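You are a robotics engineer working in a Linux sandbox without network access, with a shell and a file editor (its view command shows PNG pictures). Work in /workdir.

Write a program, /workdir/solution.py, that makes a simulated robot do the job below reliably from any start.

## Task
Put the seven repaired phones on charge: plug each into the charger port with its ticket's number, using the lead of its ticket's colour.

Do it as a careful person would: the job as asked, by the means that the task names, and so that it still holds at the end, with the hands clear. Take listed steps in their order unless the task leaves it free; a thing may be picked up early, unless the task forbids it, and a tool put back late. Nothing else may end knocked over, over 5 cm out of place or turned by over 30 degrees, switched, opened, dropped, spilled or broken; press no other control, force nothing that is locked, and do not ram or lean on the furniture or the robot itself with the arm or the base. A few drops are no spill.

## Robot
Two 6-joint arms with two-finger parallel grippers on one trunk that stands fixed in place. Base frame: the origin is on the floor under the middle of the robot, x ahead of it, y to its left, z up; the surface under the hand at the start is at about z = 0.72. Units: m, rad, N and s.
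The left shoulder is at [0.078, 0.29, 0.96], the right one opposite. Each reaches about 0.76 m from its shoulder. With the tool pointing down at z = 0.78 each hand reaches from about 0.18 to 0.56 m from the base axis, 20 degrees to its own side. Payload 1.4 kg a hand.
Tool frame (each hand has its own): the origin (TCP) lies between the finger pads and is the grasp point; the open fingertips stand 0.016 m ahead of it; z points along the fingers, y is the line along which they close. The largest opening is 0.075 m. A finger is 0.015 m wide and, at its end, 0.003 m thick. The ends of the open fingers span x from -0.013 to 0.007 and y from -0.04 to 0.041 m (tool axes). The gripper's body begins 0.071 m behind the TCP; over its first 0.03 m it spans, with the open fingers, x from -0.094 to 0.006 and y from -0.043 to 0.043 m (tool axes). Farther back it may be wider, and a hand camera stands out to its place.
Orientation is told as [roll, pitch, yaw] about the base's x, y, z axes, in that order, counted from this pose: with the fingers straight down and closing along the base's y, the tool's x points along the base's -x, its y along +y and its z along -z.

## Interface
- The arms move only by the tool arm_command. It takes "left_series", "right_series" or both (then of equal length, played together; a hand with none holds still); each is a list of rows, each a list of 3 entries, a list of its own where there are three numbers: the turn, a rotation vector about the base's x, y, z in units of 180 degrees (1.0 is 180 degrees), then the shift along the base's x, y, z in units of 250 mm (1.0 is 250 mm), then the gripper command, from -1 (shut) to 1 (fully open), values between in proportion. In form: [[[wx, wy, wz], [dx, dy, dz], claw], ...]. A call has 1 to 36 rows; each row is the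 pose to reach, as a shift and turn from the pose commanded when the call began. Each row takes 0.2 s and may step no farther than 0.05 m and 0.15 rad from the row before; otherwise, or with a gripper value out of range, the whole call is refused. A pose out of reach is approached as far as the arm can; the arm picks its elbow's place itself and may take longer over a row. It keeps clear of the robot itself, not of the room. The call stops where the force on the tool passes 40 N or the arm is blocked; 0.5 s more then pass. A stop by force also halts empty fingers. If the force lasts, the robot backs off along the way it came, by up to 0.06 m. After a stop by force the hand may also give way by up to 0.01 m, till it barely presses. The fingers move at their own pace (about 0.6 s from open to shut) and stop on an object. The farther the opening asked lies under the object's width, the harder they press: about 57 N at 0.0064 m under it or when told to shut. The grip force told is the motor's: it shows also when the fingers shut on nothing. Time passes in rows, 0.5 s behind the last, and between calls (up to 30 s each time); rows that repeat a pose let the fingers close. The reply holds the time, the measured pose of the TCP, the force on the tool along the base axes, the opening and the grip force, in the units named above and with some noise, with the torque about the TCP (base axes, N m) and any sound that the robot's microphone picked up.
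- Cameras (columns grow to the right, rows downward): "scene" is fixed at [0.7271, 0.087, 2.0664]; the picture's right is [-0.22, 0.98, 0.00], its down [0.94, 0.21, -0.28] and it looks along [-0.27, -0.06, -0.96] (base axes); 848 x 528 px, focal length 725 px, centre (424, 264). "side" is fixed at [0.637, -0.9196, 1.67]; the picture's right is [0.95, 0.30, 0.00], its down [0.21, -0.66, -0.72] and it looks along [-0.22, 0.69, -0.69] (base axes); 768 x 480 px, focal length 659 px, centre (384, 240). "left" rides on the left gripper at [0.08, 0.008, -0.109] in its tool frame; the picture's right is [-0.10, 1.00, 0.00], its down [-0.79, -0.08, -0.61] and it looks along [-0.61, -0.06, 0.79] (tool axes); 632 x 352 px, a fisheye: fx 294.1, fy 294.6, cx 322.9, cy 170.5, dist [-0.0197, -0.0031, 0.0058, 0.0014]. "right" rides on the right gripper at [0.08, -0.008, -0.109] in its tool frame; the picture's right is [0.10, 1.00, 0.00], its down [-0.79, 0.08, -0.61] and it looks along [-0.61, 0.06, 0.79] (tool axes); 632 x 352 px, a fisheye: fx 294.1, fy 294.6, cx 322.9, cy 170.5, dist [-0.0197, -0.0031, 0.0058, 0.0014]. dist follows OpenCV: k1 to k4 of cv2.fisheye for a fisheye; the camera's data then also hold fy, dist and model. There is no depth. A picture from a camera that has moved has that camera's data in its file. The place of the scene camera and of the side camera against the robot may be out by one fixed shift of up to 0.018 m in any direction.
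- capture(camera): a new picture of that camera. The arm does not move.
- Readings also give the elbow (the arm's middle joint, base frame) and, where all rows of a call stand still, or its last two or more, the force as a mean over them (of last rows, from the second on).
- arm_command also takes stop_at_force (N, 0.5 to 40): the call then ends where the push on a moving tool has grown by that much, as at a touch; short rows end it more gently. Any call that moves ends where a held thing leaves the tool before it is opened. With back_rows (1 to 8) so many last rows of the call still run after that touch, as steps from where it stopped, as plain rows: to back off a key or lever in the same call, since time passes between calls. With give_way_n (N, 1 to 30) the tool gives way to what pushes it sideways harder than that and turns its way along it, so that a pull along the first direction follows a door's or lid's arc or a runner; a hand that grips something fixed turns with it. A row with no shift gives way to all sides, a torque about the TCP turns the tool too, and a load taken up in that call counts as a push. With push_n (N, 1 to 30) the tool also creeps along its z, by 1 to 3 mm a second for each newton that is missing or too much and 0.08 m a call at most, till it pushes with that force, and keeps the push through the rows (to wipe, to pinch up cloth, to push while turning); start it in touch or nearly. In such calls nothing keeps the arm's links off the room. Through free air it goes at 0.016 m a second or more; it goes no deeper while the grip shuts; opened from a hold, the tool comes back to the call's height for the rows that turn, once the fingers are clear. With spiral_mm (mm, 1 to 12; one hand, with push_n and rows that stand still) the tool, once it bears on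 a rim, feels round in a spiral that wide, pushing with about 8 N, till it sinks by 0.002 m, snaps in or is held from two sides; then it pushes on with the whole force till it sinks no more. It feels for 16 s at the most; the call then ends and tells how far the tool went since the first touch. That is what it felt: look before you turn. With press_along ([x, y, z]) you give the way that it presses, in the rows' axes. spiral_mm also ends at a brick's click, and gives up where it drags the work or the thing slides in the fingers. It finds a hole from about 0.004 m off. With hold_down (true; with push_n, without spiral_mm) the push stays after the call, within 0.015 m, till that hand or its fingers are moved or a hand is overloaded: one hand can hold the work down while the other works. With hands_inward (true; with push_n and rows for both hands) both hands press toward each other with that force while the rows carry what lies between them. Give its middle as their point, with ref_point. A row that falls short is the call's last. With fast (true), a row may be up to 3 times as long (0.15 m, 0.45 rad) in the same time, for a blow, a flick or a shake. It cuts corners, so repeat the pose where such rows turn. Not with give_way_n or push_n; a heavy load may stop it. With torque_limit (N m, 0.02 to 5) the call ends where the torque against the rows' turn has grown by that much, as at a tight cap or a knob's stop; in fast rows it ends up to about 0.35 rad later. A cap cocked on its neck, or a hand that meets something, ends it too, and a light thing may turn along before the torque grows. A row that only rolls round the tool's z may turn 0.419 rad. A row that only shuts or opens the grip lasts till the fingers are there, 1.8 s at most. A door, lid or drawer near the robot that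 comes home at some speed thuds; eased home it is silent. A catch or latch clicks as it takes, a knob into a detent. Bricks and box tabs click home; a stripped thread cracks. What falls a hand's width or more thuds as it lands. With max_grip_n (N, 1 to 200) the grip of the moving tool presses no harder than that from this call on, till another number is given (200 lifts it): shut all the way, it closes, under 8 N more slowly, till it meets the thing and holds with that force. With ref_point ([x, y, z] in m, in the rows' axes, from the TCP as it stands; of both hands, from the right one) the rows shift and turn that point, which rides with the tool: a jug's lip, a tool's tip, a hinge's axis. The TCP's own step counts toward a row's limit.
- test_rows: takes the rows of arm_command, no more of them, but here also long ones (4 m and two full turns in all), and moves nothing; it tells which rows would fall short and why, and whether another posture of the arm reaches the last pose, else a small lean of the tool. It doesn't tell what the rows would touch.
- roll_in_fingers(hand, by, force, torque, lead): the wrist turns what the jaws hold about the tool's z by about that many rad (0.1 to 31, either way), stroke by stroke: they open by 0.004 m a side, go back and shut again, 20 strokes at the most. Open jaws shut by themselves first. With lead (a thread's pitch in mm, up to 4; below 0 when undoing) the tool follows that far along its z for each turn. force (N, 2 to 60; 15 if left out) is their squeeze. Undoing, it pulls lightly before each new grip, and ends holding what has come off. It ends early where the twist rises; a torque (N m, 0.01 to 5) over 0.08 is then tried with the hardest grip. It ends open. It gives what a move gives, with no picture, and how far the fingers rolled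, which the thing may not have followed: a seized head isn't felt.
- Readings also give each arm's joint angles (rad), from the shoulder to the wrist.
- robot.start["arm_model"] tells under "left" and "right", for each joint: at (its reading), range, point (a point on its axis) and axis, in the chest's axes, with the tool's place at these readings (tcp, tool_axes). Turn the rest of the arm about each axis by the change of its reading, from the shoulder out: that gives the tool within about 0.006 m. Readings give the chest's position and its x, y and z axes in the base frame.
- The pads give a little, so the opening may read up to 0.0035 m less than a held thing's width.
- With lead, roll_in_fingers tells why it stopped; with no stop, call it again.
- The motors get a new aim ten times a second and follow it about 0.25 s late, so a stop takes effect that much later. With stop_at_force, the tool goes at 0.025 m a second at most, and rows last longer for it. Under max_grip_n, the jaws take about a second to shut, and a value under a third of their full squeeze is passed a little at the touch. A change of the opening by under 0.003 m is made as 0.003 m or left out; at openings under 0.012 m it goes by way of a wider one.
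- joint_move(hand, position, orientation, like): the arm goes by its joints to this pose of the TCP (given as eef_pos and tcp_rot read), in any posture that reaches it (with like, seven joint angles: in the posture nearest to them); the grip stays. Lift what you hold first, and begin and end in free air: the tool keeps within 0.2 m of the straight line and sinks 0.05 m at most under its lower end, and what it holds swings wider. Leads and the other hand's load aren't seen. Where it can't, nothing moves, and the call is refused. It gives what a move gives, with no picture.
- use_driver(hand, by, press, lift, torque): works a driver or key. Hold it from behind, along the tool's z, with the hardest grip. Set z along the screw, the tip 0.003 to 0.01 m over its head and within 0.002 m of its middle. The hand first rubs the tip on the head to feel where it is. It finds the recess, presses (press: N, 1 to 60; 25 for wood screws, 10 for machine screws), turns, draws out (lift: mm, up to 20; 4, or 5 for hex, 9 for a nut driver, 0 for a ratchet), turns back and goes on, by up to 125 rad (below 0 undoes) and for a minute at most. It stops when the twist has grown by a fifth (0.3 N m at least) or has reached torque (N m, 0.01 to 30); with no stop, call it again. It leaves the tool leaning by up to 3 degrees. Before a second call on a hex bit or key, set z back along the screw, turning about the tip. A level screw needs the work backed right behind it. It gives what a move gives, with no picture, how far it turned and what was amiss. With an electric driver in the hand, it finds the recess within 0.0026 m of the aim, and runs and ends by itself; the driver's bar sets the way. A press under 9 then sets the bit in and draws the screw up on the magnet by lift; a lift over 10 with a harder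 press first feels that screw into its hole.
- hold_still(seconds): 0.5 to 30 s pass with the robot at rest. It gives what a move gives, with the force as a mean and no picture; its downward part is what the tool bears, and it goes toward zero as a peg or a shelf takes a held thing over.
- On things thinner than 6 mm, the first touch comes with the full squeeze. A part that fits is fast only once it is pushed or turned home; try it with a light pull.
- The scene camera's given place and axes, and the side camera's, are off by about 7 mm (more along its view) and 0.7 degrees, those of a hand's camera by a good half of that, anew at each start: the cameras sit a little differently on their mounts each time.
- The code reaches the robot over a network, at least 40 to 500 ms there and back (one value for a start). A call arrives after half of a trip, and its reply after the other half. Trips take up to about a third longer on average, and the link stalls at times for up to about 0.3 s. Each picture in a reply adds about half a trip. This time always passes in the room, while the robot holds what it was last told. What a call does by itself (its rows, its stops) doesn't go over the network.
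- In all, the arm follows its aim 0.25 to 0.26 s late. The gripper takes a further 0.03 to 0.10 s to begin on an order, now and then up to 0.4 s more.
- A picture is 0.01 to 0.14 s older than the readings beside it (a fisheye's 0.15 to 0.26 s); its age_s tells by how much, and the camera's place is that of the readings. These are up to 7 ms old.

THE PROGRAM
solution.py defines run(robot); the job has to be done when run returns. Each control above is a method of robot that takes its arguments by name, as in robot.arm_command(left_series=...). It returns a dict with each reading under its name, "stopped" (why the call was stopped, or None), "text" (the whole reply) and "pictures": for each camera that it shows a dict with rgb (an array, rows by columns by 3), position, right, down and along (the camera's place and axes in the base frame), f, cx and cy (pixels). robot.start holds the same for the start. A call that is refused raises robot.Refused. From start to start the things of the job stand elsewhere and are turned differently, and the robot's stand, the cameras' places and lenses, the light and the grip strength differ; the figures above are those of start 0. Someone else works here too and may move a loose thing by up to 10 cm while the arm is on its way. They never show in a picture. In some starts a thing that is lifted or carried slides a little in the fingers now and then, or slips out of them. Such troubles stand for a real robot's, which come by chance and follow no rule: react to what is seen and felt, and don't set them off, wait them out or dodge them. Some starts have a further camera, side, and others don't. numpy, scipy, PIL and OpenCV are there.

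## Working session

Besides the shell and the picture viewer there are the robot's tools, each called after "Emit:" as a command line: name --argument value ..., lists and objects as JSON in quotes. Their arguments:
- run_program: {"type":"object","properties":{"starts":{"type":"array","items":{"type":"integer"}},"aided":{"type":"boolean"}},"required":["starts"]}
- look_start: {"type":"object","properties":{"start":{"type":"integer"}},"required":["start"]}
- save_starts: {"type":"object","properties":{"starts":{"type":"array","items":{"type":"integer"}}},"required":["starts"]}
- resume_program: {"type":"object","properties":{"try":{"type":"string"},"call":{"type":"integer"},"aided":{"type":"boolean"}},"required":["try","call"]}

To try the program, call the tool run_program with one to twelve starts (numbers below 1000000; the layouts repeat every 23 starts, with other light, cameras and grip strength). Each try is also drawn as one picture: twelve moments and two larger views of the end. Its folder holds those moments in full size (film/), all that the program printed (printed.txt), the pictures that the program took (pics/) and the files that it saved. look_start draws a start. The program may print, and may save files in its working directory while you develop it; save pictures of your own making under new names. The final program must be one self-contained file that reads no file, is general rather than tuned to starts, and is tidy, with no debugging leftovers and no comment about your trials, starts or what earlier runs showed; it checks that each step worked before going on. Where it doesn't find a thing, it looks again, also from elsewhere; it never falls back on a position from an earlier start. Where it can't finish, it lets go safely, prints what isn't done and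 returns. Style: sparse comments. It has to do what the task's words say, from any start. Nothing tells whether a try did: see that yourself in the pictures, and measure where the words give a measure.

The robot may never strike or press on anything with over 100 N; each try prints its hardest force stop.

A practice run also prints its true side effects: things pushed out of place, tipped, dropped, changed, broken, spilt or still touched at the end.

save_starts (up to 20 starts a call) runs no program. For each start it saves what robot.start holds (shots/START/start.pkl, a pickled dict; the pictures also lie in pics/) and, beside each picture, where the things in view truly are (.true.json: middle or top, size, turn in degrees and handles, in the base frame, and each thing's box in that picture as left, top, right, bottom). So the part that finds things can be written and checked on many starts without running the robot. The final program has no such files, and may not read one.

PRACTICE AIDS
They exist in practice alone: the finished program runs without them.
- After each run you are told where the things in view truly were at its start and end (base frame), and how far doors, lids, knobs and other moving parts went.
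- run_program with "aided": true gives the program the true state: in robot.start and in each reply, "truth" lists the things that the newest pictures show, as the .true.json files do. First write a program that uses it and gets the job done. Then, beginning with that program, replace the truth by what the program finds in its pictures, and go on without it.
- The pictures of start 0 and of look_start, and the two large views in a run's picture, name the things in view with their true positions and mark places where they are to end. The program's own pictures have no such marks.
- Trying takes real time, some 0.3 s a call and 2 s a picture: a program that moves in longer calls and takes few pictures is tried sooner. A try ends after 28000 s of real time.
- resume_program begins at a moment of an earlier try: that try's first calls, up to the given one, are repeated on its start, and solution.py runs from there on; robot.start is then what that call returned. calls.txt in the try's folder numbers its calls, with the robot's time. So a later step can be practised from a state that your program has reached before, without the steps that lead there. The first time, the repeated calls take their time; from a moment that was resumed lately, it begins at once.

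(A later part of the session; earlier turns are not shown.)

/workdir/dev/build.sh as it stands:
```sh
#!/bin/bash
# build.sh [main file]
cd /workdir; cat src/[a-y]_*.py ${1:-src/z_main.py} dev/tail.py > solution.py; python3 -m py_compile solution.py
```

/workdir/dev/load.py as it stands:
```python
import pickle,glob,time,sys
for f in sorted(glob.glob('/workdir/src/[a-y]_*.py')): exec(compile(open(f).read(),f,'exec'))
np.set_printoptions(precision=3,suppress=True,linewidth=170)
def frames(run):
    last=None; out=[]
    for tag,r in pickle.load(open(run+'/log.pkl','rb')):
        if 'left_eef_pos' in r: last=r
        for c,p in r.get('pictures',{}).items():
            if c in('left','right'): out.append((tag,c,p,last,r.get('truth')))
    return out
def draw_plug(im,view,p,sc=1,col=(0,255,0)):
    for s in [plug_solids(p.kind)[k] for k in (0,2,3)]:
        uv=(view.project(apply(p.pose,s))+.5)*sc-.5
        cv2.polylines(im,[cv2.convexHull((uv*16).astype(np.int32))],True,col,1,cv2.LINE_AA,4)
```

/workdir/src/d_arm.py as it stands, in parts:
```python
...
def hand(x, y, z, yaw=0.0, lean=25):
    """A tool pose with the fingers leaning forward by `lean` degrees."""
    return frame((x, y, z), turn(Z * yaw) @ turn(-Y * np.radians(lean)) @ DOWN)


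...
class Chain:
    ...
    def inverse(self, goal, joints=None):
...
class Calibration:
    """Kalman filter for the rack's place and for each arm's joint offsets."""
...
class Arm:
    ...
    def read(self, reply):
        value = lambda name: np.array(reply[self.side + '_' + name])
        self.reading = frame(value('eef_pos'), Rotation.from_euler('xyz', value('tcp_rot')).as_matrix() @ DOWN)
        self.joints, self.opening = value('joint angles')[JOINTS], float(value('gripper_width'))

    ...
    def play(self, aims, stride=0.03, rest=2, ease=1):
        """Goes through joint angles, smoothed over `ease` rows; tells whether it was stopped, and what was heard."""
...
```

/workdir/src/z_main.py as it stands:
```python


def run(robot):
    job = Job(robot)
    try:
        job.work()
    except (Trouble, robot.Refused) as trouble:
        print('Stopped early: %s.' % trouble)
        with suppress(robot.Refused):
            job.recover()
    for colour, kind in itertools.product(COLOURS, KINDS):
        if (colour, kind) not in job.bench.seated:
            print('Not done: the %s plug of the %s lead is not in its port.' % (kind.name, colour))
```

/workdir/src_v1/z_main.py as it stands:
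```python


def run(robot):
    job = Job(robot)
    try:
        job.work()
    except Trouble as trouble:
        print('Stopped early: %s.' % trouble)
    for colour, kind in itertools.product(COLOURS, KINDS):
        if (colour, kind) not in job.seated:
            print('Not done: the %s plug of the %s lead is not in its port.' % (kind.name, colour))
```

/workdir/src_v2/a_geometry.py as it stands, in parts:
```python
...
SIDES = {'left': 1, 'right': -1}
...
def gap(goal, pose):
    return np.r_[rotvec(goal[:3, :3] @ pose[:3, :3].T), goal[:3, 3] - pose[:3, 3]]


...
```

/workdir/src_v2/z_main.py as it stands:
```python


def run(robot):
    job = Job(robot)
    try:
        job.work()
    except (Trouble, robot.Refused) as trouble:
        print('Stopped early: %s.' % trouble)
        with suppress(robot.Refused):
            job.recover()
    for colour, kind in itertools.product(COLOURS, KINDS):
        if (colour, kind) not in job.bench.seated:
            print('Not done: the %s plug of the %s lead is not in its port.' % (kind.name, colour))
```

View /workdir/v/a.png

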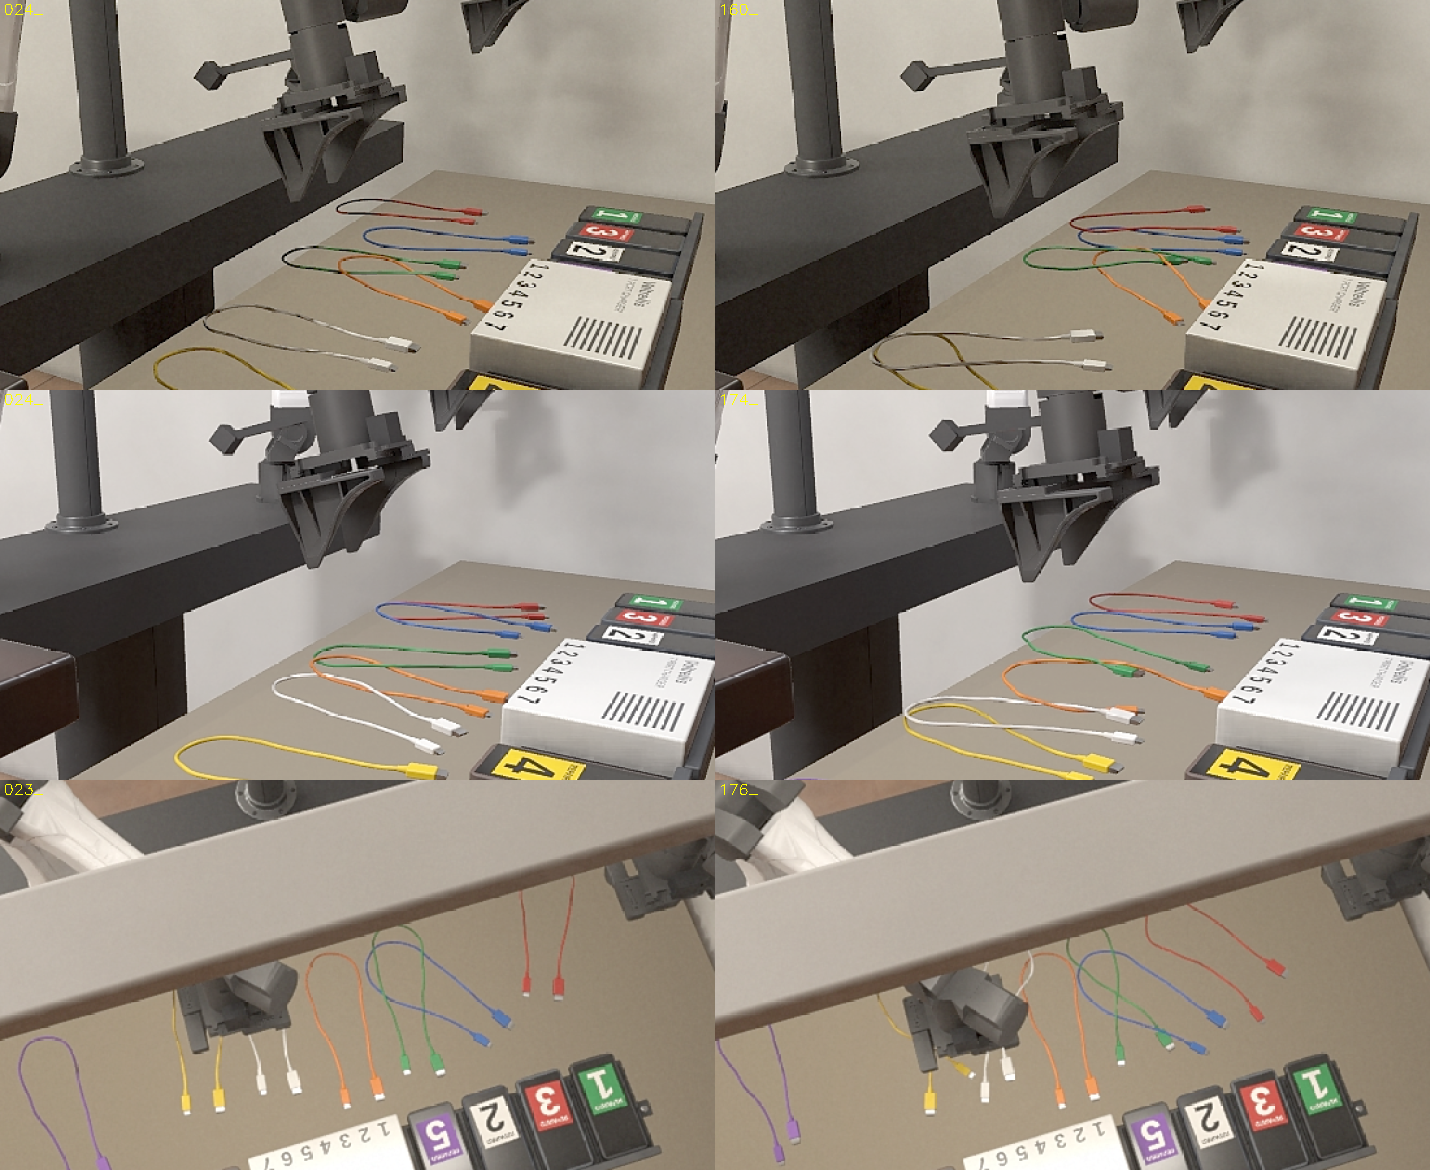

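```bash
cd /workdir; awk '$1>=1255 && $1<=1286' runs/017_start1/notes.txt | grep -v " plug " | cut -c1-210; grep -hE "passed its limit" runs/017_start*/notes.txt | sed 's/(the read.*//' | cut -c1-130 | awk '{print $1,$3,$(NF-1)}' | tr '\n' ';'
cat > dev/x5.py <<'E'

def run(robot):
    import re
    global _CAP
    _CAP = 5000
    cal = Calibration(); L, R = (Arm(robot, s, cal) for s in SIDES)
    R.play([R.chain.inverse(hand(0.26, -0.42, 0.98, lean=10))[0]])
    L.play([L.chain.inverse(hand(0.42, 0.2, 1.0, lean=55))[0]])
    out = []
    def test(*poses):
        rows = [[list(s[:3] / np.pi), list(s[3:] / 0.25), 1.0] for s in (gap(p, L.commanded) for p in poses)]
        try: return robot.test_rows(left_series=rows)['text']
        except robot.Refused as e: return 'refused %s' % e
    for y in (-0.15, -0.08, 0, 0.1, 0.2, 0.3, 0.4):
        for z, leans in ((0.74, (-10, 10, 25)), (0.8, (0, 25)), (0.87, (0, 25, 45)), (0.94, (0, 25, 55)), (1.02, (25, 55)), (1.1, (55, 75)), (1.18, (65, 85)), (1.26, (85,))):
            for lean in leans:
                for yaw in ((0, -0.7) if y < 0.05 and z > 0.9 else (0,)):
                    a, b = hand(0.42, y, z, yaw, lean), hand(0.12, y, z, yaw, lean)
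                    if L.chain.inverse(a)[1] < 1e-3:
                        out.append(((y, z, lean, yaw), test(a, b)))
    _pk.dump(out, open('tests.pkl', 'wb'))
E
dev/build.sh dev/x5.py
```

```text
1255 down [-9.67 -0.12 -1.38  1.08 -2.75  1.06]
1256 width 0.0147
1257 look left 125 0.7764 [ 0.14 -1.41 -2.73  1.83 -0.88 -1.11]
1257 held 0.5036 0.5694 [3.6 0.5 0. ]mm 0.1353 0.8044 False
1260 look left 186 0.7266 [ 3.   -2.97  2.03  0.34  0.61 -1.42]
1260 put [-115.    19.8]mm wish [-75.   19.8]mm 0
1264 == move white wide left 12 False [-75.   19.8]mm False
1266 look left 160 0.6987 [ 1.93 -1.5  -0.82 -0.01  0.26 -0.74]
1268 look left 128 0.6882 [ 2.04 -0.98 -3.62  0.24 -0.08 -0.72]
1268 close 0.0458 0.1121 0.9864
1268 clutter [-4.2 -2.4]
1269 down [-6.62 -3.4  -8.14  0.69 -2.21  0.75]
1270 width 0.0147
1271 look left 105 0.7 [ 1.79 -0.28 -3.    0.45  0.08 -0.27]
1271 held 1.01 3.766 [1.5 0.  0. ]mm 0.2407 0.8126 False
1274 look left 186 0.7352 [ 3.07 -2.56 -1.39 -0.72 -0.01 -1.04]
1274 put [-115.    19.8]mm wish [-75.   19.8]mm 0
1278 == move white wide left 12 False [-75.   19.8]mm False
1280 look left 159 0.7004 [ 3.22 -1.8   0.85  0.21  0.21 -0.6 ]
1282 look left 132 0.6947 [ 3.01 -0.18 -2.55  0.44 -0.96 -0.85]
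1282 close 0.0592 0.1192 0.998
1282 clutter [-4.2 -2.4]
1283 down [-6.38 -3.16 -9.15  1.62 -3.49  0.71]
1284 STOP left stopped in row 5 (left hand): the force on the tool passed its limit at 295 N (the readings are from after the stop); the commanded pose is now the me []
1284 width 0.0152
1285 look left 136 0.7273 [ 3.71 -1.38 -1.07  0.35  0.13 -1.03]
1285 held 7.141 14.75 [3.2 0.2 0. ]mm 0.6985 0.6856 True
243 right 40;341 right 40;667 right 40;766 right 40;789 right 40;1493 right 40;1988 left 40;23 right 40;1019 left 40;1284 left 295;2086 left 40;2236 right 43;2294 left 40;2601 left 40;3174 left 40;433 left 40;1636 left 40;491 right 40;1339 left 40;1852 left 40;251 left 40;305 left 40;943 right 40;1265 right 40;1716 right 40;1742 right 40;1768 right 40;1794 right 40;1872 right 40;2104 right 40;
```

Emit:
run_program --starts '[1]'

```text
start 1: the program ran to its end; ended at 59 s after 131 calls; force stops 0; side effects: none; picture: runs/019_start1/film.png
truly, at the start (base frame, m): green lead middle [0.2, 0.175, 0.722]; wide green plug middle [0.321, 0.22, 0.724], turned -80.0 degrees; narrow green plug middle [0.327, 0.178, 0.724], turned -74.0 degrees; red lead middle [0.153, 0.412, 0.721]; wide red plug middle [0.277, 0.448, 0.724], turned -84.0 degrees; narrow red plug middle [0.281, 0.4, 0.723], turned -84.0 degrees; white lead middle [0.224, -0.042, 0.722]; wide white plug middle [0.351, -0.021, 0.724], turned -91.0 degrees; narrow white plug middle [0.35, -0.069, 0.723], turned -91.0 degrees; purple lead middle [0.186, -0.318, 0.722]; wide purple plug middle [0.284, -0.235, 0.724], turned -61.0 degrees; narrow purple plug middle [0.308, -0.277, 0.723], turned -61.0 degrees; yellow lead middle [0.242, -0.166, 0.722]; wide yellow plug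 middle [0.371, -0.168, 0.724], turned -102.0 degrees; narrow yellow plug middle [0.361, -0.215, 0.723], turned -102.0 degrees; blue lead middle [0.256, 0.3, 0.722]
truly, at the end (base frame, m): green lead middle [0.2, 0.175, 0.722]; wide green plug middle [0.321, 0.22, 0.724], turned -80.0 degrees; narrow green plug middle [0.327, 0.178, 0.724], turned -74.0 degrees; red lead middle [0.153, 0.412, 0.721]; wide red plug middle [0.277, 0.448, 0.724], turned -84.0 degrees; narrow red plug middle [0.281, 0.4, 0.723], turned -84.0 degrees; white lead middle [0.224, -0.042, 0.722]; wide white plug middle [0.351, -0.021, 0.724], turned -91.0 degrees; narrow white plug middle [0.35, -0.069, 0.723], turned -91.0 degrees; purple lead middle [0.186, -0.318, 0.722]; wide purple plug middle [0.284, -0.235, 0.724], turned -61.0 degrees; narrow purple plug middle [0.308, -0.277, 0.723], turned -61.0 degrees; yellow lead middle [0.242, -0.166, 0.722]; wide yellow plug middle [0.371, -0.168, 0.724], turned -102.0 degrees; narrow yellow plug middle [0.361, -0.215, 0.723], turned -102.0 degrees; blue lead middle [0.256, 0.3, 0.722]
real 46 s
```

```bash
cd /workdir; python3 dev/vn.py v/a.png 3 3 170 130 runs/017_start1 1280n 1282n 1285n; python3 - <<'E'
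import pickle,re
o=pickle.load(open('/workdir/runs/019_start1/tests.pkl','rb'))
print(o[0][1]); print(o[40][1])
last=None
for k,t in o:
    m=re.findall(r'row (\d): ([^;]*); short by ([\d.]+) m',t)
    if k[0]!=last: print('\ny',k[0],end=': '); last=k[0]
    print('z%.2f l%d%s'%(k[1],k[2],'*' if k[3] else ''),' '.join('r%s %s x=%.2f'%(r,w.split()[-1][:4],.12+float(s)) for r,w,s in m[:1]) or 'ok',end=' | ')
E
```

```text
left hand would fall short: row 2 (row 2: the arm would meet the robot's body; short by 0.039 m and 0.0 rad; no clear posture reaches the last pose from here)
every row is in reach

y -0.15: z0.87 l45 r2 body x=0.16 | z0.94 l55 r2 body x=0.13 | z0.94 l55* ok | z1.02 l55* ok | z1.10 l55* ok | z1.10 l75 r2 arm x=0.25 | z1.10 l75* r2 body x=0.14 | z1.18 l65* r2 body x=0.13 | z1.18 l85 r2 arm x=0.27 | z1.18 l85* r2 body x=0.14 | z1.26 l85* r2 body x=0.14 | 
y -0.08: z0.74 l10 r2 body x=0.29 | z0.74 l25 r2 body x=0.31 | z0.80 l25 r2 body x=0.29 | z0.87 l25 r2 body x=0.17 | z0.87 l45 r2 body x=0.16 | z0.94 l25 ok | z0.94 l25* ok | z0.94 l55 ok | z0.94 l55* ok | z1.02 l55 r2 shou x=0.14 | z1.02 l55* ok | z1.10 l55 r2 shou x=0.23 | z1.10 l55* ok | z1.10 l75 r2 shou x=0.21 | z1.10 l75* r2 body x=0.13 | z1.18 l65* r2 body x=0.12 | z1.18 l85 r2 shou x=0.23 | z1.18 l85* r2 body x=0.14 | z1.26 l85 r2 shou x=0.25 | z1.26 l85* r2 body x=0.14 | 
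y 0: z0.74 l-10 r2 body x=0.23 | z0.74 l10 r2 body x=0.29 | z0.74 l25 r2 body x=0.31 | z0.80 l0 r2 body x=0.17 | z0.80 l25 r2 body x=0.29 | z0.87 l0 r2 body x=0.17 | z0.87 l25 r2 body x=0.17 | z0.87 l45 r2 body x=0.16 | z0.94 l25 r2 body x=0.13 | z0.94 l25* ok | z0.94 l55 r2 body x=0.15 | z0.94 l55* ok | z1.02 l25 r2 body x=0.13 | z1.02 l25* ok | z1.02 l55 r2 body x=0.15 | z1.02 l55* ok | z1.10 l55 r2 shou x=0.20 | z1.10 l55* ok | z1.10 l75 r2 shou x=0.20 | z1.10 l75* ok | z1.18 l65 r2 shou x=0.25 | z1.18 l65* ok | z1.18 l85 r2 shou x=0.22 | z1.18 l85* ok | z1.26 l85 r2 shou x=0.23 | z1.26 l85* ok | 
y 0.1: z0.74 l-10 r2 body x=0.23 | z0.74 l10 r2 body x=0.29 | z0.74 l25 r2 body x=0.31 | z0.80 l0 r2 body x=0.17 | z0.80 l25 r2 body x=0.29 | z0.87 l0 r2 body x=0.17 | z0.87 l25 r2 body x=0.17 | z0.87 l45 r2 body x=0.16 | z0.94 l0 ok | z0.94 l25 ok | z0.94 l55 r2 body x=0.13 | z1.02 l25 ok | z1.02 l55 r2 shou x=0.14 | z1.10 l55 r2 shou x=0.19 | z1.10 l75 r2 shou x=0.21 | z1.18 l65 r2 shou x=0.23 | z1.18 l85 r2 shou x=0.22 | z1.26 l85 r2 shou x=0.23 | 
y 0.2: z0.74 l-10 r2 body x=0.23 | z0.74 l10 r2 body x=0.29 | z0.74 l25 r2 body x=0.31 | z0.80 l0 r2 body x=0.17 | z0.80 l25 r2 body x=0.29 | z0.87 l0 r2 body x=0.17 | z0.87 l25 r2 body x=0.17 | z0.87 l45 r2 body x=0.25 | z0.94 l0 ok | z0.94 l25 r2 body x=0.13 | z0.94 l55 r2 body x=0.16 | z1.02 l25 r2 shou x=0.13 | z1.02 l55 r2 shou x=0.18 | z1.10 l55 r2 shou x=0.20 | z1.10 l75 r2 shou x=0.21 | z1.18 l65 r2 shou x=0.22 | z1.18 l85 r2 post x=0.23 | z1.26 l85 r2 shou x=0.23 | 
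y 0.3: z0.74 l-10 r2 body x=0.23 | z0.74 l10 r2 body x=0.29 | z0.74 l25 r2 body x=0.31 | z0.80 l0 r2 body x=0.22 | z0.80 l25 r2 body x=0.29 | z0.87 l0 r2 body x=0.23 | z0.87 l25 r2 body x=0.27 | z0.87 l45 r2 body x=0.26 | z0.94 l0 r2 body x=0.17 | z0.94 l25 r2 body x=0.25 | z0.94 l55 r2 body x=0.29 | z1.02 l25 r2 shou x=0.12 | z1.02 l55 r2 body x=0.26 | z1.10 l55 ok | z1.10 l75 r2 shou x=0.13 | z1.18 l65 ok | z1.18 l85 ok | z1.26 l85 ok | 
y 0.4: z0.74 l-10 r2 body x=0.23 | z0.74 l10 r2 body x=0.29 | z0.74 l25 r2 body x=0.31 | z0.80 l0 r2 body x=0.17 | z0.80 l25 r2 body x=0.29 | z0.87 l0 r2 body x=0.17 | z0.87 l25 r2 body x=0.17 | z0.87 l45 r2 body x=0.21 | z0.94 l0 ok | z0.94 l25 r2 body x=0.13 | z0.94 l55 r2 body x=0.17 | z1.02 l25 r2 shou x=0.13 | z1.02 l55 r2 shou x=0.17 | z1.10 l55 r2 shou x=0.20 | z1.10 l75 r2 shou x=0.21 | z1.18 l65 r2 shou x=0.22 | z1.18 l85 r2 post x=0.23 | z1.26 l85 r2 shou x=0.23 | 
```

View /workdir/v/a.png

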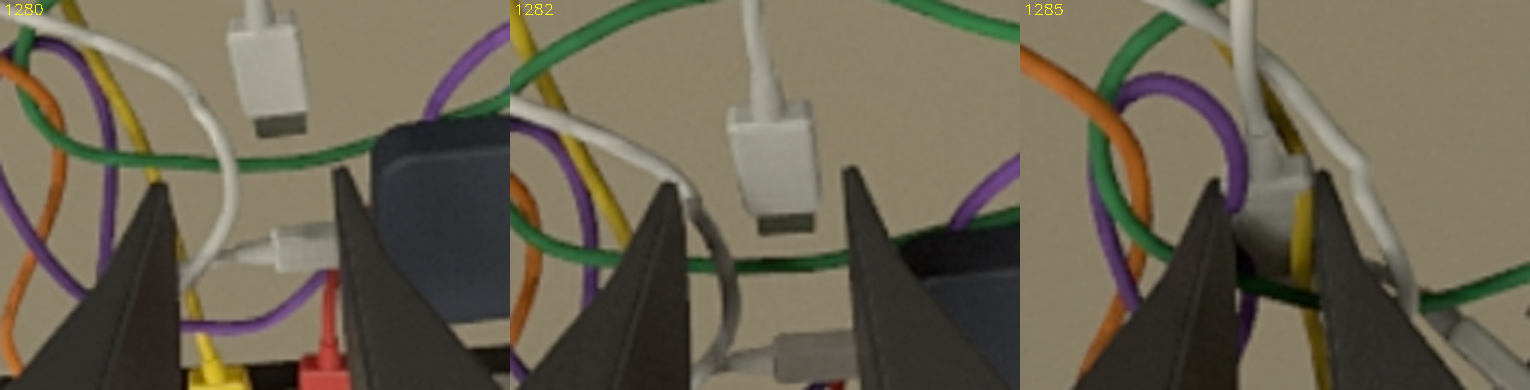

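```bash
cd /workdir; python3 - <<'E'
import glob,re
for f in sorted(glob.glob('runs/017_start*/notes.txt')):
    L=open(f).read().splitlines(); o=[]
    for i,l in enumerate(L):
        if '== tug' in l:
            w=[x for x in L[i+1:i+12] if ' width ' in x or 'STOP' in x or '==' in x][:1]
            d=[x for x in L[i+1:i+12] if ' down ' in x][:1]
            if w and 'width' in w[0] and int(l.split()[0])<1300: o.append('%s:%s l%s w%.1f z%s'%(l.split()[0],l.split()[3][0],l.split()[6],float(w[0].split()[-1])*1e3,d[0].strip(']').split()[-1] if d else ''))
    print(f[5:15],' | '.join(o))
E
cat dev/sm.py
```

```text
017_start0 61:o l12 w3.9 z-0.21 | 158:w l12 w0.6 z-0.02 | 167:w l12 w0.9 z0.77 | 176:w l12 w1.5 z1.33 | 217:y l12 w0.0 z2.82 | 231:y l12 w0.3 z1.94 | 276:y l12 w1.8 z0.25 | 400:b l12 w0.0 z6.67 | 418:b l12 w1.2 z-0.44 | 436:b l12 w0.0 z9.19 | 522:b l12 w0.0 z0.19 | 543:r l12 w0.0 z2.12 | 559:r l12 w0.9 z3.19 | 662:g l12 w1.2 z1.89 | 670:g l12 w1.2 z1.43 | 678:g l0 w1.2 z1.89 | 686:g l0 w1.5 z2.08 | 701:g l12 w0.0 z3.67 | 719:g l12 w3.6 z0.07 | 742:g l12 w1.8 z-0.02 | 897:b l12 w0.0 z5.22 | 917:b l12 w0.0 z3.7 | 941:b l12 w1.5 z0.36 | 969:b l12 w0.0 z11.03 | 977:b l12 w0.0 z11.54 | 985:b l25 w0.0 z11.46 | 993:b l25 w0.0 z11.36 | 1137:g l25 w0.0 z1.75 | 1155:g l12 w1.5 z0.08 | 1277:o l12 w4.2 z4.7
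017_start1 254:g l12 w2.3 z-0.02 | 350:w l12 w3.9 z-1.4 | 371:w l12 w3.7 z-0.33 | 425:w l12 w3.0 z-1.4 | 488:y l12 w3.5 z-2.52 | 601:b l12 w1.2 z-1.02 | 701:o l12 w0.9 z0.04 | 715:o l12 w1.2 z-0.16 | 812:b l0 w1.2 z-0.46 | 922:b l0 w0.9 z-0.45 | 982:p l12 w0.0 z10.09 | 990:p l12 w0.7 z0.55 | 998:p l12 w0.0 z1.44 | 1006:p l12 w1.2 z0.87 | 1014:p l12 w2.8 z0.37 | 1038:p l12 w1.2 z-1.2 | 1054:p l12 w0.7 z-0.72
017_start2 242:w l12 w2.4 z0.46 | 319:y l12 w1.5 z1.64 | 367:y l12 w0.0 z0.74 | 383:y l12 w1.9 z1.08 | 472:o l12 w4.1 z0.48 | 1062:o l12 w1.7 z-0.78 | 1098:o l12 w1.0 z-0.07 | 1110:o l12 w0.9 z-0.16 | 1124:o l12 w1.0 z-0.27 | 1140:o l12 w6.8 z0.21 | 1226:r l12 w1.2 z2.85
017_start3 265:b l12 w0.0 z11.18 | 273:b l12 w0.0 z11.89 | 281:b l12 w0.0 z12.9 | 289:b l12 w4.6 z1.13 | 314:b l12 w1.6 z1.62 | 388:g l12 w10.3 z-1.16 | 402:g l12 w2.1 z-1.04 | 561:w l0 w1.6 z1.16 | 670:b l12 w4.6 z0.53 | 757:y l12 w1.8 z1.31 | 823:y l12 w2.1 z-0.8 | 854:y l12 w3.9 z0.03 | 874:w l12 w11.0 z5.63 | 882:w l12 w1.6 z0.64 | 1007:w l12 w1.8 z2.81 | 1030:w l12 w1.8 z0.13 | 1091:g l12 w0.0 z4.09 | 1109:g l12 w0.0 z3.61 | 1127:g l12 w0.0 z4.11 | 1213:y l0 w3.9 z1.49 | 1235:y l12 w0.0 z1.44
017_start4 155:w l12 w3.0 z-0.86 | 263:y l12 w1.1 z-0.18 | 297:y l12 w1.1 z-1.26 | 313:y l12 w1.1 z-1.2 | 373:b l12 w1.6 z2.3 | 408:b l12 w1.9 z-0.99 | 554:w l0 w3.2 z0.7 | 588:r l12 w2.7 z0.86 | 607:r l12 w2.7 z3.13 | 687:w l-10 w1.6 z1.25 | 710:w l12 w7.3 z-0.73 | 816:b l12 w0.8 z-0.35 | 830:b l12 w4.1 z-0.7 | 888:w l0 w0.0 z12.47
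017_start7 363:y l12 w3.5 z-0.43 | 483:p l12 w0.0 z1.98 | 497:p l12 w2.0 z-0.49 | 573:p l12 w3.1 z-0.08 | 596:r l12 w2.0 z0.41 | 704:r l12 w4.3 z-0.59 | 917:r l12 w0.0 z3.35 | 1081:p l25 w0.8 z-0.34
# compact story of a run: sm.py [from-to] runs...
import sys,re
lo,hi=0,1e9
SH={'a lead lies in the way':'WAY','it was not found':'NOTFOUND','the fingers did not close on it alone':'ALONE','it sits badly in the fingers':'SITS','it slid in the fingers':'SLID','it would not go into its port':'NOGO','the fingers did not close on its cable alone':'CALONE','it jammed or left the fingers':'JAM'}
for run in sys.argv[1:]:
    if not run.startswith('runs'): lo,hi=map(int,run.split('-')); continue
    out='# '+run
    for l in open(run+'/notes.txt'):
        l=l.strip(); w=l.split(); n=int(w[0])
        if not lo<=n<=hi: continue
        if w[1]=='####': out+='\n[%s]'%w[3]
        elif w[1]=='==':
            if w[2]=='move': out+=' %d:%s%s%s'%(n,w[3][0].upper(),w[4][0],w[5][0])+('' if w[6]=='25' else 'L'+w[6])+('b' if w[7]=='True' else '')
            else: out+=' %d:%s-%s%s'%(n,w[2].upper(),w[3][0].upper(),w[4][0])
        elif w[1]=='try': out+='.'
        elif w[1]=='!!': t=' '.join(w[5:]); out+='!'+SH.get(t,t)
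        elif w[1]=='STOP': out+='(STOP%d %s)'%(n,' '.join(w[3:7]))
        elif w[1]=='heard:': out+='+' if 'snap' in l else '<'+' '.join(w[2:])+'>'
        elif w[1]=='moved': out+='~'
        elif w[1]=='put': v=re.findall(r'-?\d+\.?\d*',l[l.index('['):l.index(']')]); out+='>%d,%d'%(float(v[0])/10,round(float(v[1])/10))
    print(out)
```

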